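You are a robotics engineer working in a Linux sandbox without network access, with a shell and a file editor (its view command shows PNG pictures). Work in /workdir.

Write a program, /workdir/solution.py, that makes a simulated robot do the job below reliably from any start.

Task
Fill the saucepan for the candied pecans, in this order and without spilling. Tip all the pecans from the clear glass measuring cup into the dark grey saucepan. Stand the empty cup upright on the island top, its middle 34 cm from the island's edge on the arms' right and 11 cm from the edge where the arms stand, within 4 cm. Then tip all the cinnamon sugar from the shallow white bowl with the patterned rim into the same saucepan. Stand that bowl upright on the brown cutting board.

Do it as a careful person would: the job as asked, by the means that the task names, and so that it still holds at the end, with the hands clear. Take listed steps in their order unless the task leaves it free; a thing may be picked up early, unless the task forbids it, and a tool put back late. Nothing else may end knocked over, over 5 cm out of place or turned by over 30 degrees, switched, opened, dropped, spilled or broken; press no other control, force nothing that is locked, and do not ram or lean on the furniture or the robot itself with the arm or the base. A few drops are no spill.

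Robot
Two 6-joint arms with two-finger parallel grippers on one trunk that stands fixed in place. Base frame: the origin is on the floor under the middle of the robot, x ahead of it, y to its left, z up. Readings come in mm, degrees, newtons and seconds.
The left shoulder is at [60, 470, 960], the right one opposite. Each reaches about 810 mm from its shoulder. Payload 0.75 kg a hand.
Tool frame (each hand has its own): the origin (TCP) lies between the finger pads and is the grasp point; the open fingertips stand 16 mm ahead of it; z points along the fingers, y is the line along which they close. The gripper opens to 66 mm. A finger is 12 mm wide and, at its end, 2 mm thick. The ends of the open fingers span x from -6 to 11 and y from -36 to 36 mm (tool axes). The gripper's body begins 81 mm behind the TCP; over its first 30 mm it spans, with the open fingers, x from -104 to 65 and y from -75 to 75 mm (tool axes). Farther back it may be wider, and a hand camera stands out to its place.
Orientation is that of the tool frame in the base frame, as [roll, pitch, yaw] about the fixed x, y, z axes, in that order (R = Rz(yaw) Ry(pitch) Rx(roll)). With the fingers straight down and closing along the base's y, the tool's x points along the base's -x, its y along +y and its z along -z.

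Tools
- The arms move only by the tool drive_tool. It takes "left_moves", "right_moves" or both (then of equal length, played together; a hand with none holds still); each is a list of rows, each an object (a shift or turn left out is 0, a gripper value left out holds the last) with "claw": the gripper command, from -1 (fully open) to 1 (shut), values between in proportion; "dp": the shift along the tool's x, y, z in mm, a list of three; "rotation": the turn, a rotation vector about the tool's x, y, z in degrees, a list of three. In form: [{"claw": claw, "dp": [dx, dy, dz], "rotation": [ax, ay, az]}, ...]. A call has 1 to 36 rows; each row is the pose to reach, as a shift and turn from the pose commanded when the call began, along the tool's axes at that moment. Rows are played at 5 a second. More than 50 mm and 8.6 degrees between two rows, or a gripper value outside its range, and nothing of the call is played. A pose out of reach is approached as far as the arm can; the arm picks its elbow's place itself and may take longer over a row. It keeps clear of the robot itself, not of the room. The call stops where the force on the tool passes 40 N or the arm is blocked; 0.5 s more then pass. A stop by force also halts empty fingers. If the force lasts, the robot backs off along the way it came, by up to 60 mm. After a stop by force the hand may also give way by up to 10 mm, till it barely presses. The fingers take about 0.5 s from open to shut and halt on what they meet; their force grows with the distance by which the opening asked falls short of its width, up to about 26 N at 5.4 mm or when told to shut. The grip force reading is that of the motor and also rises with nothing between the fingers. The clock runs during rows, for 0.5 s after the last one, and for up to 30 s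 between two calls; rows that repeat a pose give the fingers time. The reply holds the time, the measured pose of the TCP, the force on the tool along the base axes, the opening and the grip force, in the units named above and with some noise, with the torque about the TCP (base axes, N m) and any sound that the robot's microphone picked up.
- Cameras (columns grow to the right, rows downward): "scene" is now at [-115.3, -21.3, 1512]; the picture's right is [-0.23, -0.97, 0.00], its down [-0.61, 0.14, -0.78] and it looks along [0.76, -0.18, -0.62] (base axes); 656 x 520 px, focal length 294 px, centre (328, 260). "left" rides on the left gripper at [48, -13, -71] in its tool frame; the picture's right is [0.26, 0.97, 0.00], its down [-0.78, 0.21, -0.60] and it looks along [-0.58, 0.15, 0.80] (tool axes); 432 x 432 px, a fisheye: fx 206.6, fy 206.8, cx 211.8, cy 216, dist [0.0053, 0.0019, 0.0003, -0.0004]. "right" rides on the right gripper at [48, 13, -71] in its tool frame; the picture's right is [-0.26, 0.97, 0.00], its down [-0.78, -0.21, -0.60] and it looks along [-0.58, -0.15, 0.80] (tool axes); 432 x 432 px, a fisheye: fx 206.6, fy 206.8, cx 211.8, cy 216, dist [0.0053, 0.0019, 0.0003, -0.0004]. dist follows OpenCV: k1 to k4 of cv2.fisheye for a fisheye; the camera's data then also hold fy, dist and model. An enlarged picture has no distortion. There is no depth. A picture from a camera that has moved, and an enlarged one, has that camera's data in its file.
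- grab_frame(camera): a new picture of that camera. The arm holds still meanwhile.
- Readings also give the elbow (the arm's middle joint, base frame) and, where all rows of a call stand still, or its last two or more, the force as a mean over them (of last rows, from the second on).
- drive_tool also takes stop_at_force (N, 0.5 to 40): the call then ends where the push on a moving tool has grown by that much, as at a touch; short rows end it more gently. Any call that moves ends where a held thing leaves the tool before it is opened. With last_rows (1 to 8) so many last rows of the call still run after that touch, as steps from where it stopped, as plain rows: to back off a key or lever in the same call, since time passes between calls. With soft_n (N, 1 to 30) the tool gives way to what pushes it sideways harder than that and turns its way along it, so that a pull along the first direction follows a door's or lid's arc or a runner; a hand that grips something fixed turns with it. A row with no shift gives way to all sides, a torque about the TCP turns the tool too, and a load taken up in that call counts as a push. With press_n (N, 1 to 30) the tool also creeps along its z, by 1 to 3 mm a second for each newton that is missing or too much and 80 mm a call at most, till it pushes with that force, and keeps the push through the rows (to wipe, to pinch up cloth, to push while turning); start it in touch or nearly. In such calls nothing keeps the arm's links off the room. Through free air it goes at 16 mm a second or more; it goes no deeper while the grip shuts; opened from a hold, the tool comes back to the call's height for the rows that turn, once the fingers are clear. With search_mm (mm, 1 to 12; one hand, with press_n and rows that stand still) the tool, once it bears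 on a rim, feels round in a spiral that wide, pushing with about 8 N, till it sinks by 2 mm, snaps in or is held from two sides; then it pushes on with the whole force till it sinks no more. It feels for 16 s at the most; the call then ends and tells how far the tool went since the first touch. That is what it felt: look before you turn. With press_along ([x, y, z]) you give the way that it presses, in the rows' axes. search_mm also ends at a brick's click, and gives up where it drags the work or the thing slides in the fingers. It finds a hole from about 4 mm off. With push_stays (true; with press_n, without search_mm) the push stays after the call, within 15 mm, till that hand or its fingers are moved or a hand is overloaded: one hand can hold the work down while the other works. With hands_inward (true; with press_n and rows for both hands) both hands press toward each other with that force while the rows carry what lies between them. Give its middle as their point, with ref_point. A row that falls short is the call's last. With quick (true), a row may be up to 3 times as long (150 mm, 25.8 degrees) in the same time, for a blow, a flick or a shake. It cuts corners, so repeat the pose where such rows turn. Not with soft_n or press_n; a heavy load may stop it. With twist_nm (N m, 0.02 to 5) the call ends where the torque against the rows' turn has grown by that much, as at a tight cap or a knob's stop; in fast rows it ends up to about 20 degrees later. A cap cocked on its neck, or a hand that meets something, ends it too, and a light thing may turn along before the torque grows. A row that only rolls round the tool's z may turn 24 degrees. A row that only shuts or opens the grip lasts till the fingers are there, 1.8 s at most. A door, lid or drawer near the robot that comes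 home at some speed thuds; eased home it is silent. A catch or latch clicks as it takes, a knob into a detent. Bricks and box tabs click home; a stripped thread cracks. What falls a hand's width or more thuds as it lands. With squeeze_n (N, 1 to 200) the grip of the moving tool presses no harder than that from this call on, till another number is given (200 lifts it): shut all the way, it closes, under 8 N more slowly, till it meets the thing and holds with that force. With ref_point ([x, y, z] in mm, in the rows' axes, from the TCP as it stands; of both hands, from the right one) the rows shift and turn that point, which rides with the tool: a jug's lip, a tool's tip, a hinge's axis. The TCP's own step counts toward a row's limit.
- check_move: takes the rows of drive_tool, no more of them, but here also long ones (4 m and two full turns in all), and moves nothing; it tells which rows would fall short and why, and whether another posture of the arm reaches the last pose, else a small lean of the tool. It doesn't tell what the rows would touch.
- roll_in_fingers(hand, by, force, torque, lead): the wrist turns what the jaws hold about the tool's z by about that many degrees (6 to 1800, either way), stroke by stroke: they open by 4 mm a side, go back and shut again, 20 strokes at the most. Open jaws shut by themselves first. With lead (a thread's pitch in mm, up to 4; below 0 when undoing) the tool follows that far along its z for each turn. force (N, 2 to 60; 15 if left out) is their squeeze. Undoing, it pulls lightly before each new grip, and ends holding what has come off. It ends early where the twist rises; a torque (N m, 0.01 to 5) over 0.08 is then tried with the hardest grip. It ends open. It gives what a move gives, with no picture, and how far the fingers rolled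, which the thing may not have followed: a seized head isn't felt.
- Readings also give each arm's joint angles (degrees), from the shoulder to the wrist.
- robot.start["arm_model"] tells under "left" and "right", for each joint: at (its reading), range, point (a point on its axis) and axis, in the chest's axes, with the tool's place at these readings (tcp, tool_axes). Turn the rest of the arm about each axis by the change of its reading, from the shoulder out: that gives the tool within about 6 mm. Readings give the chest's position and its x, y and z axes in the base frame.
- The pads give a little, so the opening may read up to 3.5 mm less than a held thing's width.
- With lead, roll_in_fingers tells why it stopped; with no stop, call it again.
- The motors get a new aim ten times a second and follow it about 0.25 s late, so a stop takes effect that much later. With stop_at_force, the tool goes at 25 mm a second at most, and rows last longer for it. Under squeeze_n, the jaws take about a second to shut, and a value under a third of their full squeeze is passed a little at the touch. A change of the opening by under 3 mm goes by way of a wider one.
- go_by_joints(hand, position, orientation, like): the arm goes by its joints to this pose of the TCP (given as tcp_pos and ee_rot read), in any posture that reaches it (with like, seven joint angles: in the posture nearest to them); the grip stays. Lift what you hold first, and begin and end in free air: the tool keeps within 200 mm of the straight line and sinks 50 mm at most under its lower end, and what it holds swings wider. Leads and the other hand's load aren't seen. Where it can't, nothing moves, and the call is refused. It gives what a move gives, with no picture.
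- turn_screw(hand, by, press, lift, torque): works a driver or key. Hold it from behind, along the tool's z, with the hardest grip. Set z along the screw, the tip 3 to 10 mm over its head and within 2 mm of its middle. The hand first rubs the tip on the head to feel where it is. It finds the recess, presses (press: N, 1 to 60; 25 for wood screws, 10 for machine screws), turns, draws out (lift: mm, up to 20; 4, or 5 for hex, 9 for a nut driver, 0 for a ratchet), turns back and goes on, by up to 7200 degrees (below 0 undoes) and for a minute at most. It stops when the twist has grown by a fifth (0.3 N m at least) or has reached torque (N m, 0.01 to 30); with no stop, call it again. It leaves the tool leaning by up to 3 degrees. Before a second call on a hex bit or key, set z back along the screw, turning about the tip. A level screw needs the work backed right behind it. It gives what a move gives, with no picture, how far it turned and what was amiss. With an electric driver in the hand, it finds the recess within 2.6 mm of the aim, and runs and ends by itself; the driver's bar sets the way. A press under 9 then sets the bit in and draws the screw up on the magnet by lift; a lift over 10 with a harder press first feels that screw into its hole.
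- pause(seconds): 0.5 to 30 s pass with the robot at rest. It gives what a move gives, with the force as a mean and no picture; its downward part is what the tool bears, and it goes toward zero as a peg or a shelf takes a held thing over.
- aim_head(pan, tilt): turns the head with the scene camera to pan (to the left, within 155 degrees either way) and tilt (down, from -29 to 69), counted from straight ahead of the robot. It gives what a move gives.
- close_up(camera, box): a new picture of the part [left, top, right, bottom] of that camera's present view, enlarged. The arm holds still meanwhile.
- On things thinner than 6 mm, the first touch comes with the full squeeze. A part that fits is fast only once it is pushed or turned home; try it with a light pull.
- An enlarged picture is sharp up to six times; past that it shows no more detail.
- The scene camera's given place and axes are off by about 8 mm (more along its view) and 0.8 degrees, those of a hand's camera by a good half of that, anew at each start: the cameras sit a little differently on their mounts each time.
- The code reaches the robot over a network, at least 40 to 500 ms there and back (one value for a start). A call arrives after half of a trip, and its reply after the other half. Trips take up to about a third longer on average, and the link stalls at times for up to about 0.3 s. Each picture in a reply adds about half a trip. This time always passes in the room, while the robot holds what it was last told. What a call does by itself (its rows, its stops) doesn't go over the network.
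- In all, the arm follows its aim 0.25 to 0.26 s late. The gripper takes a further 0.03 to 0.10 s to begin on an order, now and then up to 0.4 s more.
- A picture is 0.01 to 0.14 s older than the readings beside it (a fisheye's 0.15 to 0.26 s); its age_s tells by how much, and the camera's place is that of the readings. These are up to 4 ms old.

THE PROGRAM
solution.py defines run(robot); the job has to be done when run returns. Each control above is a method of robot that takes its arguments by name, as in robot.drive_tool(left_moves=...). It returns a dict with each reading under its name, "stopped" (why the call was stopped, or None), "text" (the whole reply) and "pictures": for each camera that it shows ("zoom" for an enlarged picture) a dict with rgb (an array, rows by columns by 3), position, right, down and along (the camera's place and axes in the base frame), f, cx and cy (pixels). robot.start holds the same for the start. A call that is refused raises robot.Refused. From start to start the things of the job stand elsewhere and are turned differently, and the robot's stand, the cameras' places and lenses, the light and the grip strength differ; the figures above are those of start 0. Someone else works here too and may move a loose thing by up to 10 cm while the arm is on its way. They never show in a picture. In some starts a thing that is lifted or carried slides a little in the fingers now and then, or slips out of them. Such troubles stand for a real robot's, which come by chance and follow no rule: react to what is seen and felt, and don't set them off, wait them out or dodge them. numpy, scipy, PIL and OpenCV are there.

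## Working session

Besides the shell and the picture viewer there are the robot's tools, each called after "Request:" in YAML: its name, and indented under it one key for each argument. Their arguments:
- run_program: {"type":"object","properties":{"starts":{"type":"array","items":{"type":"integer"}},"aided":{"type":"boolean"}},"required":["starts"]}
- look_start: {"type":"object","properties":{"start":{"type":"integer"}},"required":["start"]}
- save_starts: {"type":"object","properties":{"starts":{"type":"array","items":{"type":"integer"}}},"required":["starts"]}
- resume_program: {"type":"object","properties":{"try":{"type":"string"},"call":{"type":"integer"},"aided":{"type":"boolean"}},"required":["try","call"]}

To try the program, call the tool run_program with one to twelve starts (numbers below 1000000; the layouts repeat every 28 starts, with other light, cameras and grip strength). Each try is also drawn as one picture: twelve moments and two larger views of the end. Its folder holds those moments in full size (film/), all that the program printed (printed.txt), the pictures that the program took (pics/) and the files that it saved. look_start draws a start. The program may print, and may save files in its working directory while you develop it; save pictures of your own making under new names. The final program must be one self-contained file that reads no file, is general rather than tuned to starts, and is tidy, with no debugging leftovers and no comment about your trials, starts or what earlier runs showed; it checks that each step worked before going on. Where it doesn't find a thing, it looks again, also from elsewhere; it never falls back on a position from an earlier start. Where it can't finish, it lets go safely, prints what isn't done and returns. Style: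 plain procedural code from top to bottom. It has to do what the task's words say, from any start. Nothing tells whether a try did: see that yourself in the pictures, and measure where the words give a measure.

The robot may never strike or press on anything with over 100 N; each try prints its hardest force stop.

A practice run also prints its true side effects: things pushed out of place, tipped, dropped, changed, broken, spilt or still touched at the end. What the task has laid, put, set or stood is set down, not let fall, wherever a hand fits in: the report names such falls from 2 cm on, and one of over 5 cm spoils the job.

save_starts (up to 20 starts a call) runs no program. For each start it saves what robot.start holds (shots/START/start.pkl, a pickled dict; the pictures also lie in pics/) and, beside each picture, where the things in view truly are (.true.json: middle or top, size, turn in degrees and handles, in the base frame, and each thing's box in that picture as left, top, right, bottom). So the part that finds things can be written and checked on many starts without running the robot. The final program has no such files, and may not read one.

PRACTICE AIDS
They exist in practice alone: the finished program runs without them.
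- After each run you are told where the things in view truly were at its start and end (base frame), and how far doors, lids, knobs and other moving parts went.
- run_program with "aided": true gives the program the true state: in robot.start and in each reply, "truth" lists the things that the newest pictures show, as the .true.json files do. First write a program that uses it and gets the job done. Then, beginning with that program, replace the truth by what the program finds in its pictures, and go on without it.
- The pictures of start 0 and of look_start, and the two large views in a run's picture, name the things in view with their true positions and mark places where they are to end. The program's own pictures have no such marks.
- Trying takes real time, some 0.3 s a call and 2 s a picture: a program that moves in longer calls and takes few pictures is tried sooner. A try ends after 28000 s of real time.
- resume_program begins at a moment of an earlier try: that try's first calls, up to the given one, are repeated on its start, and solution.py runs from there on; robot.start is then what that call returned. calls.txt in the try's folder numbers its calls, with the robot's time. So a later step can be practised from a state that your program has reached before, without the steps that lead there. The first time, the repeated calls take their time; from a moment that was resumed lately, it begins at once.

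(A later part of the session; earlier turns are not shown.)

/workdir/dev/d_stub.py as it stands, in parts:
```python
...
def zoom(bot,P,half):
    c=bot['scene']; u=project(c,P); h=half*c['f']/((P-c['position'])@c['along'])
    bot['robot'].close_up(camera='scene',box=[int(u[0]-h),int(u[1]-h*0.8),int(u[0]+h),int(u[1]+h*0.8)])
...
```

View /workdir/dev/m.png

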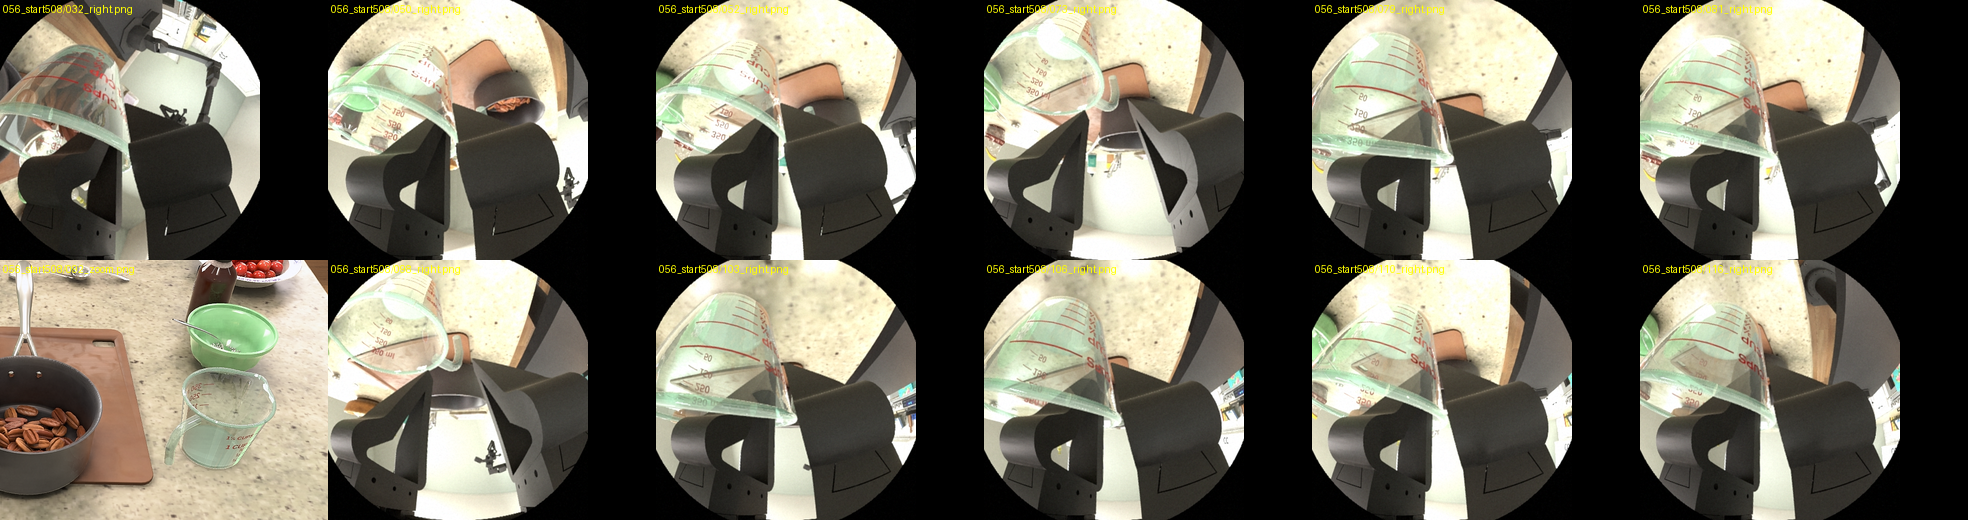

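Request:
run_program:
  starts: [512,513,514,515,516,517,518,519,520,521,522,523]

```text
start 512: the program ran to its end; ended at 178 s after 106 calls; force stops 0; side effects: none; picture: runs/057_start512/film.png
truly, at the start (base frame, mm): glass measuring cup middle [484.0, -179.0, 961.0], turned -75.0 degrees; saucepan middle [548.0, 47.0, 988.0], turned 0.0 degrees; island top middle [940.0, 427.0, 898.0], turned 90.0 degrees; patterned bowl middle [556.0, 253.0, 946.0], turned 11.0 degrees
truly, at the end (base frame, mm): glass measuring cup middle [419.0, -190.0, 961.0], turned -82.0 degrees; saucepan middle [548.0, 47.0, 988.0], turned 0.0 degrees; island top middle [940.0, 427.0, 898.0], turned 90.0 degrees; patterned bowl middle [559.0, 240.0, 946.0], turned 8.0 degrees; cutting board top [572.0, 106.0, 921.0], turned 90.0 degrees
truly, parts that move: island top drawer slides from 0 (shut) to 390 (open) mm: 0 at the start, 0 to 0 on the way, 0 at the end
Done.

start 513: the program ran to its end; ended at 176 s after 106 calls; force stops 0; side effects: none; picture: runs/057_start513/film.png
truly, at the start (base frame, mm): glass measuring cup middle [484.0, -179.0, 961.0], turned -75.0 degrees; saucepan middle [548.0, 47.0, 988.0], turned 0.0 degrees; island top middle [940.0, 427.0, 898.0], turned 90.0 degrees; patterned bowl middle [559.0, 261.0, 946.0], turned 175.0 degrees
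truly, at the end (base frame, mm): glass measuring cup middle [409.0, -187.0, 961.0], turned -92.0 degrees; saucepan middle [548.0, 47.0, 988.0], turned 0.0 degrees; island top middle [940.0, 427.0, 898.0], turned 90.0 degrees; patterned bowl middle [560.0, 237.0, 946.0], turned 170.0 degrees; cutting board top [572.0, 106.0, 921.0], turned 90.0 degrees
truly, parts that move: island top drawer slides from 0 (shut) to 390 (open) mm: 0 at the start, 0 to 0 on the way, 0 at the end
Done.

start 514: the program ran to its end; ended at 193 s after 108 calls; force stops 0; side effects: none; picture: runs/057_start514/film.png
truly, at the start (base frame, mm): glass measuring cup middle [534.0, -129.0, 961.0], turned -75.0 degrees; saucepan middle [598.0, 97.0, 988.0], turned 0.0 degrees; island top middle [990.0, 477.0, 898.0], turned 90.0 degrees; patterned bowl middle [542.0, 282.0, 946.0], turned -179.0 degrees
truly, at the end (base frame, mm): glass measuring cup middle [443.0, -133.0, 961.0], turned -81.0 degrees; saucepan middle [598.0, 97.0, 988.0], turned 0.0 degrees; island top middle [990.0, 477.0, 898.0], turned 90.0 degrees; patterned bowl middle [556.0, 294.0, 946.0], turned -176.0 degrees
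truly, parts that move: island top drawer slides from 0 (shut) to 390 (open) mm: 0 at the start, 0 to 0 on the way, 0 at the end
Done.

start 515: the program ran to its end; ended at 171 s after 106 calls; force stops 0; side effects: none; picture: runs/057_start515/film.png
truly, at the start (base frame, mm): glass measuring cup middle [484.0, -179.0, 961.0], turned -75.0 degrees; saucepan middle [548.0, 47.0, 988.0], turned 0.0 degrees; island top middle [940.0, 427.0, 898.0], turned 90.0 degrees; patterned bowl middle [529.0, 254.0, 946.0], turned -93.0 degrees
truly, at the end (base frame, mm): glass measuring cup middle [413.0, -176.0, 961.0], turned -83.0 degrees; saucepan middle [548.0, 47.0, 988.0], turned 0.0 degrees; island top middle [940.0, 427.0, 898.0], turned 90.0 degrees; patterned bowl middle [532.0, 252.0, 946.0], turned -93.0 degrees; cutting board top [572.0, 106.0, 921.0], turned 90.0 degrees
truly, parts that move: island top drawer slides from 0 (shut) to 390 (open) mm: 0 at the start, 0 to 0 on the way, 0 at the end
Done.

start 516: the program ran to its end; ended at 174 s after 105 calls; force stops 0; side effects: none; picture: runs/057_start516/film.png
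truly, at the start (base frame, mm): glass measuring cup middle [484.0, -179.0, 961.0], turned -75.0 degrees; saucepan middle [548.0, 47.0, 988.0], turned 0.0 degrees; island top middle [940.0, 427.0, 898.0], turned 90.0 degrees; patterned bowl middle [502.0, 251.0, 946.0], turned -87.0 degrees
truly, at the end (base frame, mm): glass measuring cup middle [404.0, -171.0, 961.0], turned -74.0 degrees; saucepan middle [548.0, 47.0, 988.0], turned 0.0 degrees; island top middle [940.0, 427.0, 898.0], turned 90.0 degrees; patterned bowl middle [504.0, 250.0, 946.0], turned -86.0 degrees
truly, parts that move: island top drawer slides from 0 (shut) to 390 (open) mm: 0 at the start, 0 to 0 on the way, 0 at the end
Done.

start 517: the program ran to its end; ended at 197 s after 107 calls; force stops 0; side effects: none; picture: runs/057_start517/film.png
truly, at the start (base frame, mm): glass measuring cup middle [484.0, -179.0, 961.0], turned -75.0 degrees; saucepan middle [548.0, 47.0, 988.0], turned 0.0 degrees; island top middle [940.0, 427.0, 898.0], turned 90.0 degrees; patterned bowl middle [618.0, 243.0, 946.0], turned -94.0 degrees
truly, at the end (base frame, mm): glass measuring cup middle [407.0, -197.0, 961.0], turned -73.0 degrees; saucepan middle [548.0, 47.0, 988.0], turned 0.0 degrees; island top middle [940.0, 427.0, 898.0], turned 90.0 degrees; patterned bowl middle [622.0, 238.0, 946.0], turned -91.0 degrees; cutting board top [572.0, 106.0, 921.0], turned 90.0 degrees
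truly, parts that move: island top drawer slides from 0 (shut) to 390 (open) mm: 0 at the start, 0 to 0 on the way, 0 at the end
Done.

start 518: the program ran to its end; ended at 212 s after 125 calls; force stops 0; side effects: none; picture: runs/057_start518/film.png
truly, at the start (base frame, mm): glass measuring cup middle [484.0, -179.0, 961.0], turned -75.0 degrees; saucepan middle [548.0, 47.0, 988.0], turned 0.0 degrees; island top middle [940.0, 427.0, 898.0], turned 90.0 degrees; patterned bowl middle [531.0, 266.0, 946.0], turned 6.0 degrees
truly, at the end (base frame, mm): glass measuring cup middle [404.0, -180.0, 961.0], turned -60.0 degrees; saucepan middle [548.0, 47.0, 988.0], turned 0.0 degrees; island top middle [940.0, 427.0, 898.0], turned 90.0 degrees; patterned bowl middle [539.0, 249.0, 946.0], turned 6.0 degrees; cutting board top [572.0, 106.0, 921.0], turned 90.0 degrees
truly, parts that move: island top drawer slides from 0 (shut) to 390 (open) mm: 0 at the start, 0 to 0 on the way, 0 at the end
Setback: the measuring cup has left the fingers.
Done.

start 519: the program ran to its end; ended at 201 s after 107 calls; force stops 0; side effects: none; picture: runs/057_start519/film.png
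truly, at the start (base frame, mm): glass measuring cup middle [484.0, -179.0, 961.0], turned -75.0 degrees; saucepan middle [548.0, 47.0, 988.0], turned 0.0 degrees; island top middle [940.0, 427.0, 898.0], turned 90.0 degrees; patterned bowl middle [507.0, 256.0, 946.0], turned 94.0 degrees
truly, at the end (base frame, mm): glass measuring cup middle [406.0, -190.0, 961.0], turned -79.0 degrees; saucepan middle [548.0, 47.0, 988.0], turned 0.0 degrees; island top middle [940.0, 427.0, 898.0], turned 90.0 degrees; patterned bowl middle [511.0, 250.0, 946.0], turned 96.0 degrees
truly, parts that move: island top drawer slides from 0 (shut) to 390 (open) mm: 0 at the start, 0 to 0 on the way, 0 at the end
Done.

start 520: the program ran to its end; ended at 182 s after 108 calls; force stops 0; side effects: none; picture: runs/057_start520/film.png
truly, at the start (base frame, mm): glass measuring cup middle [484.0, -279.0, 961.0], turned -75.0 degrees; saucepan middle [548.0, -53.0, 988.0], turned 0.0 degrees; island top middle [940.0, 327.0, 898.0], turned 90.0 degrees; patterned bowl middle [518.0, 145.0, 946.0], turned -78.0 degrees; small green bowl middle [656.0, -363.0, 949.0], turned 90.0 degrees; sugar spoon middle [656.0, -335.0, 962.0], turned -88.0 degrees
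truly, at the end (base frame, mm): glass measuring cup middle [401.0, -268.0, 961.0], turned -72.0 degrees; saucepan middle [548.0, -53.0, 988.0], turned 0.0 degrees; island top middle [940.0, 327.0, 898.0], turned 90.0 degrees; patterned bowl middle [524.0, 150.0, 946.0], turned -73.0 degrees; cutting board top [572.0, 6.0, 921.0], turned 90.0 degrees; small green bowl middle [656.0, -363.0, 949.0], turned 90.0 degrees; sugar spoon middle [656.0, -335.0, 962.0], turned -88.0 degrees
truly, parts that move: island top drawer slides from 0 (shut) to 390 (open) mm: 0 at the start, 0 to 0 on the way, 0 at the end
Done.

start 521: the program ran to its end; ended at 172 s after 106 calls; force stops 0; side effects: none; picture: runs/057_start521/film.png
truly, at the start (base frame, mm): glass measuring cup middle [484.0, -129.0, 961.0], turned -75.0 degrees; saucepan middle [548.0, 97.0, 988.0], turned 0.0 degrees; island top middle [940.0, 477.0, 898.0], turned 90.0 degrees; patterned bowl middle [536.0, 299.0, 946.0], turned -169.0 degrees
truly, at the end (base frame, mm): glass measuring cup middle [403.0, -132.0, 961.0], turned -80.0 degrees; saucepan middle [548.0, 97.0, 988.0], turned 0.0 degrees; island top middle [940.0, 477.0, 898.0], turned 90.0 degrees; patterned bowl middle [533.0, 279.0, 946.0], turned -176.0 degrees; cutting board top [572.0, 156.0, 921.0], turned 90.0 degrees
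truly, parts that move: island top drawer slides from 0 (shut) to 390 (open) mm: 0 at the start, 0 to 0 on the way, 0 at the end
Done.

start 522: the program ran to its end; ended at 223 s after 143 calls; force stops 0; side effects: none; picture: runs/057_start522/film.png
truly, at the start (base frame, mm): glass measuring cup middle [484.0, -179.0, 961.0], turned -75.0 degrees; saucepan middle [548.0, 47.0, 988.0], turned 0.0 degrees; island top middle [940.0, 427.0, 898.0], turned 90.0 degrees; patterned bowl middle [607.0, 234.0, 946.0], turned -177.0 degrees
truly, at the end (base frame, mm): glass measuring cup middle [402.0, -167.0, 961.0], turned -67.0 degrees; saucepan middle [548.0, 47.0, 988.0], turned 0.0 degrees; island top middle [940.0, 427.0, 898.0], turned 90.0 degrees; patterned bowl middle [614.0, 228.0, 946.0], turned -176.0 degrees; cutting board top [572.0, 106.0, 921.0], turned 90.0 degrees
truly, parts that move: island top drawer slides from 0 (shut) to 390 (open) mm: 0 at the start, 0 to 0 on the way, 0 at the end
Setback: the bowl is sliding out of the fingers.
Done.

start 523: the program ran to its end; ended at 170 s after 105 calls; force stops 0; side effects: none; picture: runs/057_start523/film.png
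truly, at the start (base frame, mm): glass measuring cup middle [484.0, -279.0, 961.0], turned -75.0 degrees; saucepan middle [548.0, -53.0, 988.0], turned 0.0 degrees; island top middle [940.0, 327.0, 898.0], turned 90.0 degrees; patterned bowl middle [556.0, 156.0, 946.0], turned -10.0 degrees; small green bowl middle [656.0, -363.0, 949.0], turned 90.0 degrees; sugar spoon middle [656.0, -335.0, 962.0], turned -88.0 degrees
truly, at the end (base frame, mm): glass measuring cup middle [407.0, -269.0, 961.0], turned -69.0 degrees; saucepan middle [548.0, -53.0, 988.0], turned 0.0 degrees; island top middle [940.0, 327.0, 898.0], turned 90.0 degrees; patterned bowl middle [557.0, 147.0, 946.0], turned -12.0 degrees; small green bowl middle [656.0, -363.0, 949.0], turned 90.0 degrees; sugar spoon middle [656.0, -335.0, 962.0], turned -88.0 degrees
truly, parts that move: island top drawer slides from 0 (shut) to 390 (open) mm: 0 at the start, 0 to 0 on the way, 0 at the end
Done.
```

```bash
cd /workdir; cd dev; python3 panz.py 057
```

```text
(no output)
```

View /workdir/dev/m.png

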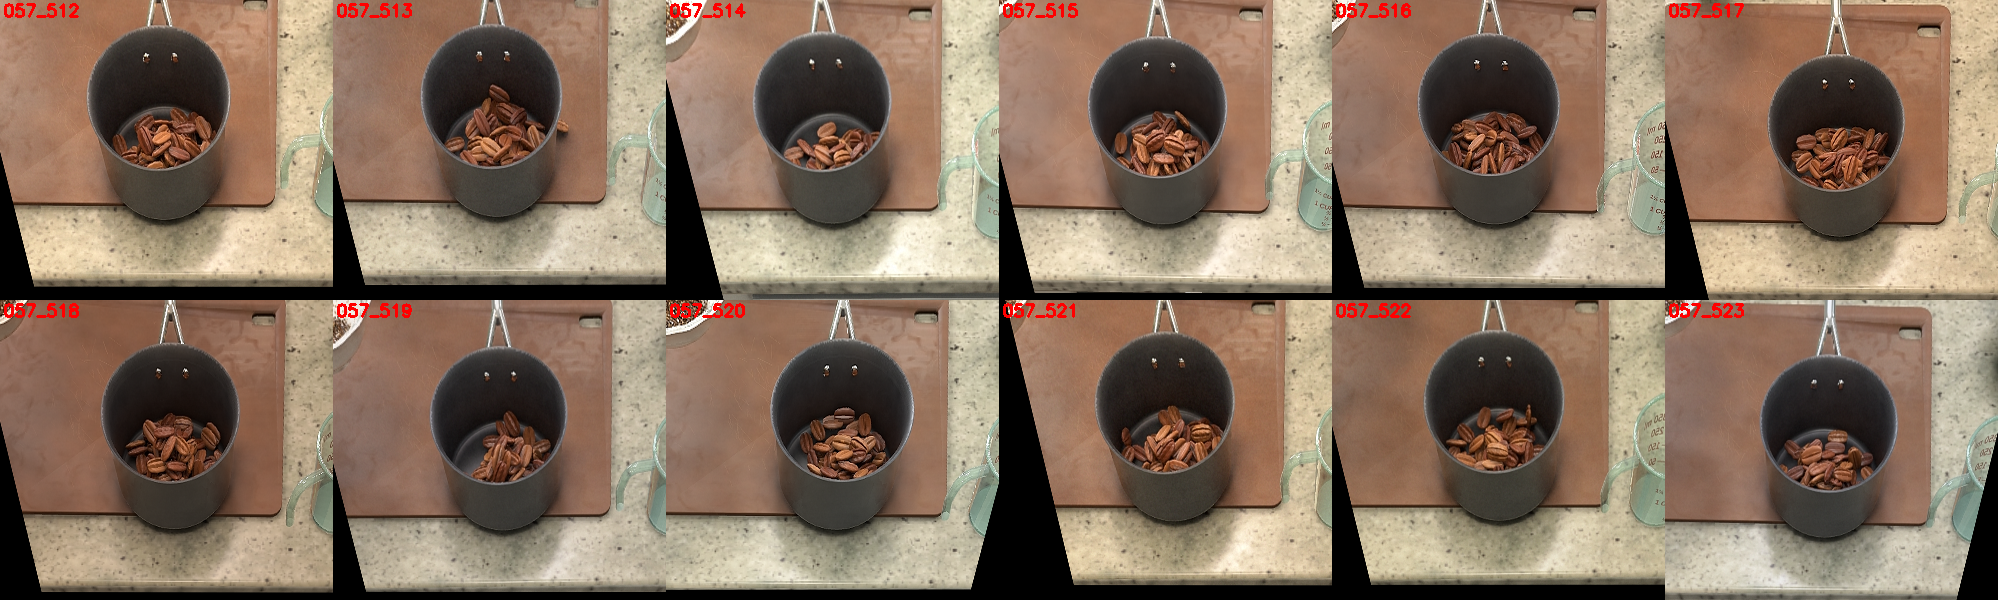

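```bash
cd /workdir; cd dev; cat > lastz.py <<'E'
import sys,glob,os,cv2,numpy as np
runs=[r for a in sys.argv[1:] for r in sorted(glob.glob(f'/workdir/runs/{a}_*'),key=lambda r:int(r.split('start')[1]))]; T=[]
for r in runs:
    t=cv2.resize(cv2.imread(sorted(glob.glob(r+'/pics/*zoom.png'))[-1])[110:],(330,206),interpolation=cv2.INTER_AREA); cv2.putText(t,r.split('start')[1],(4,18),0,.6,(0,0,255),2); T.append(t)
while len(T)%6: T.append(0*T[0])
cv2.imwrite('m.png',np.vstack([np.hstack(T[i:i+6]) for i in range(0,len(T),6)]))
E
python3 lastz.py 056 057
```

```text
(no output)
```

View /workdir/dev/m.png

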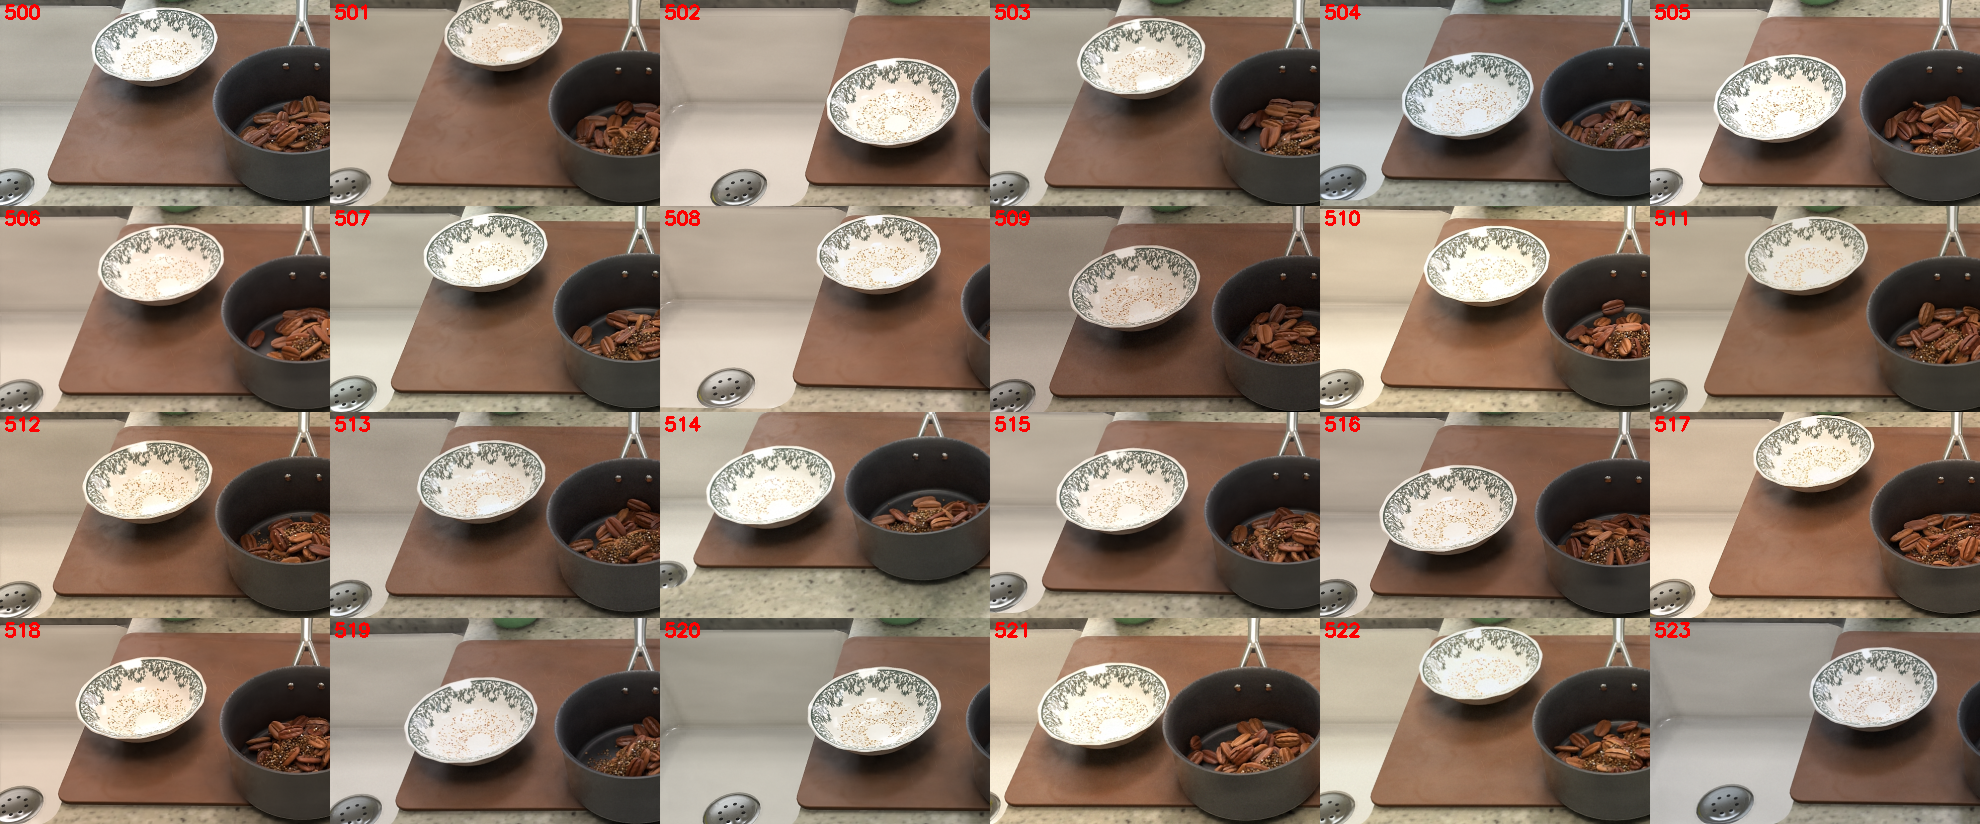

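Request:
run_program:
  starts: [524,525,526,527]

```text
start 524: the program ran to its end; ended at 183 s after 107 calls; force stops 0; side effects: none; picture: runs/058_start524/film.png
truly, at the start (base frame, mm): glass measuring cup middle [534.0, -229.0, 961.0], turned -75.0 degrees; saucepan middle [598.0, -3.0, 988.0], turned 0.0 degrees; island top middle [990.0, 377.0, 898.0], turned 90.0 degrees; patterned bowl middle [546.0, 199.0, 946.0], turned -170.0 degrees
truly, at the end (base frame, mm): glass measuring cup middle [461.0, -239.0, 961.0], turned -84.0 degrees; saucepan middle [598.0, -3.0, 988.0], turned 0.0 degrees; island top middle [990.0, 377.0, 898.0], turned 90.0 degrees; patterned bowl middle [553.0, 204.0, 946.0], turned -166.0 degrees
truly, parts that move: island top drawer slides from 0 (shut) to 390 (open) mm: 0 at the start, 0 to 0 on the way, 0 at the end
Done.

start 525: the program ran to its end; ended at 163 s after 106 calls; force stops 0; side effects: none; picture: runs/058_start525/film.png
truly, at the start (base frame, mm): glass measuring cup middle [484.0, -179.0, 961.0], turned -75.0 degrees; saucepan middle [548.0, 47.0, 988.0], turned 0.0 degrees; island top middle [940.0, 427.0, 898.0], turned 90.0 degrees; patterned bowl middle [496.0, 264.0, 946.0], turned -97.0 degrees
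truly, at the end (base frame, mm): glass measuring cup middle [404.0, -169.0, 961.0], turned -76.0 degrees; saucepan middle [548.0, 47.0, 988.0], turned 0.0 degrees; island top middle [940.0, 427.0, 898.0], turned 90.0 degrees; patterned bowl middle [500.0, 249.0, 946.0], turned -97.0 degrees
truly, parts that move: island top drawer slides from 0 (shut) to 390 (open) mm: 0 at the start, 0 to 0 on the way, 0 at the end
Done.

start 526: the program ran to its end; ended at 232 s after 141 calls; force stops 0; side effects: none; picture: runs/058_start526/film.png
truly, at the start (base frame, mm): glass measuring cup middle [484.0, -179.0, 961.0], turned -75.0 degrees; saucepan middle [548.0, 47.0, 988.0], turned 0.0 degrees; island top middle [940.0, 427.0, 898.0], turned 90.0 degrees; patterned bowl middle [517.0, 248.0, 946.0], turned -171.0 degrees
truly, at the end (base frame, mm): glass measuring cup middle [410.0, -170.0, 961.0], turned -84.0 degrees; saucepan middle [548.0, 47.0, 988.0], turned 0.0 degrees; island top middle [940.0, 427.0, 898.0], turned 90.0 degrees; patterned bowl middle [523.0, 246.0, 946.0], turned -169.0 degrees
truly, parts that move: island top drawer slides from 0 (shut) to 390 (open) mm: 0 at the start, 0 to 0 on the way, 0 at the end
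Setback: the measuring cup is sliding out of the fingers.
Done.

start 527: the program ran to its end; ended at 251 s after 129 calls; force stops 0; side effects: none; picture: runs/058_start527/film.png
truly, at the start (base frame, mm): glass measuring cup middle [484.0, -179.0, 961.0], turned -75.0 degrees; saucepan middle [548.0, 47.0, 988.0], turned 0.0 degrees; island top middle [940.0, 427.0, 898.0], turned 90.0 degrees; patterned bowl middle [491.0, 235.0, 946.0], turned -90.0 degrees
truly, at the end (base frame, mm): glass measuring cup middle [414.0, -174.0, 961.0], turned -90.0 degrees; saucepan middle [548.0, 47.0, 988.0], turned 0.0 degrees; island top middle [940.0, 427.0, 898.0], turned 90.0 degrees; patterned bowl middle [505.0, 243.0, 946.0], turned -90.0 degrees
truly, parts that move: island top drawer slides from 0 (shut) to 390 (open) mm: 0 at the start, 0 to 0 on the way, 0 at the end
Setback: the measuring cup has left the fingers.
Done.
```

```bash
cd /workdir/dev; cmp ../solution.py final_056.py && echo same; python3 panz.py 058; cp m.png m_pan058.png; python3 lastz.py 058; cp m.png m_last058.png; ls -la m_pan058.png m_last058.png
```

```text
same
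-rw-r--r-- 1 agent agent 433671 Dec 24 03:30 m_last058.png
-rw-r--r-- 1 agent agent 677815 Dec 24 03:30 m_pan058.png
```

View /workdir/dev/m_pan058.png

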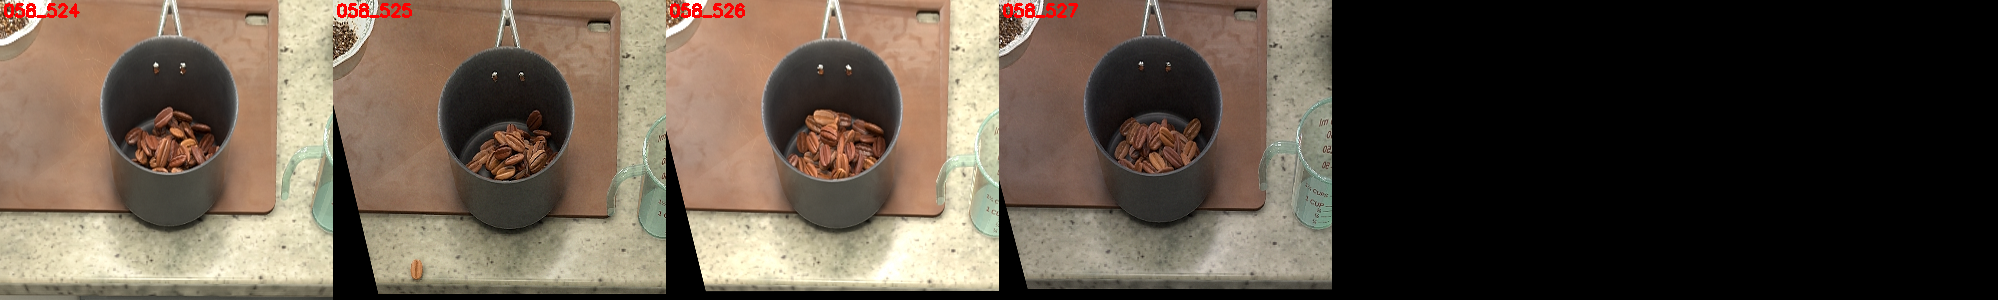

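View /workdir/dev/m_last058.png

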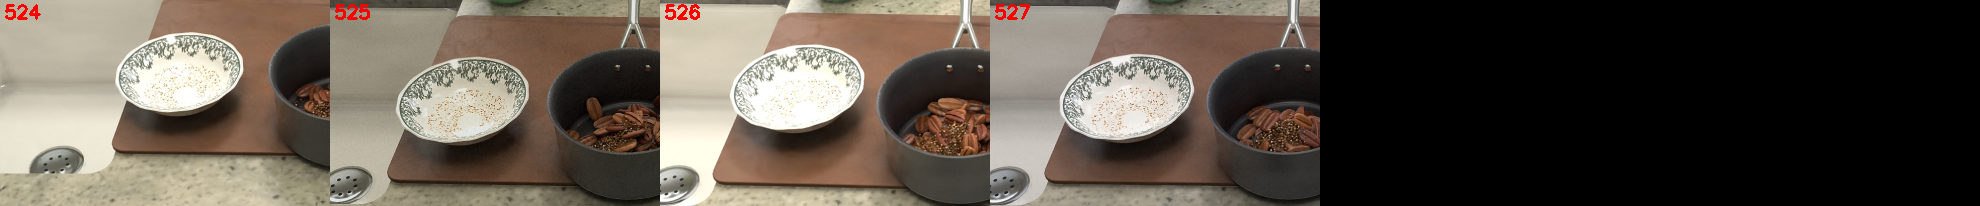

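```bash
cd /workdir/dev; cat lastz.py; ls -d ../*/058* ../058* 2>/dev/null; d=$(ls -d ../*/058*525* ../058*525* 2>/dev/null | head -1); echo $d; ls $d; ls $d/pics | tail -12; cat $d/printed.txt; echo ----; grep -nE "open\(|pickle|truth|imwrite|imread|np\.save|np\.load|\.save\(|start ?[0-9]|trial|debug|TODO" ../solution.py; python3 -m py_compile ../solution.py && echo compiles; sed -n 1,40p ../solution.py
```

```text
import sys,glob,os,cv2,numpy as np
runs=[r for a in sys.argv[1:] for r in sorted(glob.glob(f'/workdir/runs/{a}_*'),key=lambda r:int(r.split('start')[1]))]; T=[]
for r in runs:
    t=cv2.resize(cv2.imread(sorted(glob.glob(r+'/pics/*zoom.png'))[-1])[110:],(330,206),interpolation=cv2.INTER_AREA); cv2.putText(t,r.split('start')[1],(4,18),0,.6,(0,0,255),2); T.append(t)
while len(T)%6: T.append(0*T[0])
cv2.imwrite('m.png',np.vstack([np.hstack(T[i:i+6]) for i in range(0,len(T),6)]))
../runs/058_start524
../runs/058_start525
../runs/058_start526
../runs/058_start527
../runs/058_start525
calls.txt
film
film.png
pics
printed.txt
solution.py
098_left.json
098_left.png
099_zoom.json
099_zoom.png
114_left.json
114_left.png
115_left.json
115_left.png
129_scene.json
129_scene.png
130_zoom.json
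130_zoom.png
Done.
----
441:    def motions(trials):
442:        tilts = Rotation.from_rotvec(trials[:, 3:] * spread[3:] * [1, 1, 0], degrees=True)
443:        spins = Rotation.from_rotvec(trials[:, 3:] * spread[3:] * [0, 0, 1], degrees=True)
444:        return pivot[:3, :3] @ (tilts * spins).as_matrix(), carried(pivot, trials[:, :3] * spread[:3])
446:    def merit(trials, view):
447:        R, p = motions(trials)
449:        return gathered * (1.0 - 0.02 * (trials ** 2).sum(axis=1)) - (np.abs(trials).max(axis=1) > 1.0)
451:    trials = rng.uniform(-1, 1, (1500000 // len(points), 6)) * (spread > 0)
453:        view, trials[-1] = blurred(image, mm * scale), 0.0
454:        merits = merit(trials, view)
456:        trials, merits = trials[order], merits[order]
460:            pull = (trials[leader] - trials + trials[a] - trials[b]) * (rng.random((keep, 6)) < 0.8)
461:            jitter = rng.normal(size=trials.shape) * (spread > 0) * mm / np.maximum(spread, 4.0)
462:            bred = trials + rng.random((keep, 1)) * (pull + 0.3 * jitter)
465:            trials[better], merits[better] = bred[better], bred_merits[better]
466:    R, p = motions(trials[[merits.argmax()]])
compiles
"""Tip the pecans and then the cinnamon sugar into the saucepan, and stand the empty vessels down.

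Both vessels are wider than the gripper, so each is pinched by its wall. Lengths are in mm, angles in degrees.
A vessel's frame has its origin in the middle of the rim and z up its axis; the cup's x points at its handle.
"""
import itertools

import cv2
import numpy as np
from scipy.optimize import least_squares
from scipy.spatial.transform import Rotation

X, Y, UP = np.eye(3)

# The kitchen and the job.
COUNTER_Z = 915.0
BOARD_Z, BOARD_HALF = 921.0, np.array([162.0, 222.0])
PAN_RIM_Z, PAN_RADIUS = 1006.0, 91.0
CUP_FROM_RIGHT, CUP_FROM_FRONT = 340.0, 110.0
CUP_MIDDLE = 18.0       # from its axis towards its handle
CUP = {
    'name': 'measuring cup', 'hand': 'right', 'radius': 55.5, 'height': 93.0, 'rim_z': 1008.0,
    'profile': [(57, 0), (50, -46), (43, -93)], 'extras': [(70, 0, -12), (98, 0, -30), (98, 0, -62), (-69, 0, 0)],
    'wall': 8.0, 'slant': 33.0, 'depth': 20.0, 'pinch_turn': -47.0, 'keep_off': [(0, 55), (180, 25)],
    'weight': 0.5, 'throw': 36.0,
    'tilts': [35, 60, 80, 92, 106, 118, 128], 'dips': [0, 0, 0.5, 0.8, 1, 1, 0.3],
    'lip_turns': [(50, 15), (50, 0), (35, 0), (35, -15), (20, -15), (65, 25)],
    'play': [0, 2.5, 22, 12, 35, 3], 'dangle': [0, 4, 14, 28, 35, 15],
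    'landmark': "island's corner",
    'steps': ['tip all the pecans into the saucepan', 'stand the cup on the island top'],
}
BOWL = {
    'name': 'bowl', 'hand': 'left', 'radius': 73.0, 'height': 49.0, 'rim_z': 970.0,
    'profile': [(78, 0), (58, -28), (35, -49)], 'extras': [],
    'wall': 35.0, 'slant': 0.0, 'depth': 17.0, 'pinch_turn': 0.0, 'keep_off': [],
    'weight': 0.3, 'throw': 10.0,
    'tilts': [18, 36, 50, 64, 82, 100, 115], 'dips': [0] * 7,
    'lip_turns': [(55, 45), (70, 55)],
    'play': [8, 2, 15, 10, 25, 6], 'dangle': [8, 4, 14, 28, 25, 12],
    'landmark': 'cutting board',
```

```bash
cd /workdir/dev; python3 - <<'E'
import cv2,glob,numpy as np
r='/workdir/runs/058_start525'
z=sorted(glob.glob(r+'/pics/*zoom.png')); print(z)
a=cv2.imread(z[-1]); 
ls=sorted(glob.glob(r+'/pics/*left.png')); print(ls)
T=[cv2.resize(a,(656,520))]+[cv2.resize(cv2.imread(p),(520,520)) for p in (ls[-3],ls[-1])]
cv2.imwrite('m_specks.png',np.hstack(T))
E
```

```text
['/workdir/runs/058_start525/pics/004_zoom.png', '/workdir/runs/058_start525/pics/007_zoom.png', '/workdir/runs/058_start525/pics/026_zoom.png', '/workdir/runs/058_start525/pics/032_zoom.png', '/workdir/runs/058_start525/pics/033_zoom.png', '/workdir/runs/058_start525/pics/037_zoom.png', '/workdir/runs/058_start525/pics/069_zoom.png', '/workdir/runs/058_start525/pics/071_zoom.png', '/workdir/runs/058_start525/pics/092_zoom.png', '/workdir/runs/058_start525/pics/099_zoom.png', '/workdir/runs/058_start525/pics/130_zoom.png']
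['/workdir/runs/058_start525/pics/000_left.png', '/workdir/runs/058_start525/pics/073_left.png', '/workdir/runs/058_start525/pics/076_left.png', '/workdir/runs/058_start525/pics/082_left.png', '/workdir/runs/058_start525/pics/084_left.png', '/workdir/runs/058_start525/pics/087_left.png', '/workdir/runs/058_start525/pics/089_left.png', '/workdir/runs/058_start525/pics/091_left.png', '/workdir/runs/058_start525/pics/095_left.png', '/workdir/runs/058_start525/pics/098_left.png', '/workdir/runs/058_start525/pics/114_left.png', '/workdir/runs/058_start525/pics/115_left.png']
```

View /workdir/dev/m_specks.png

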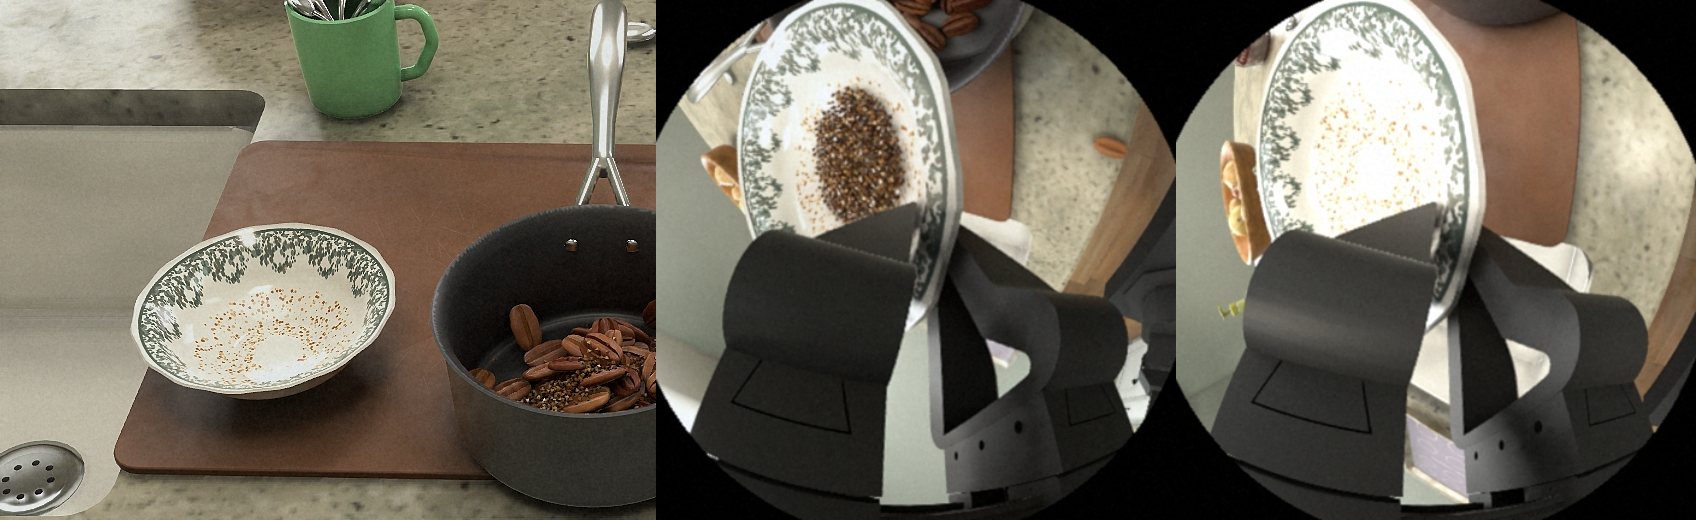

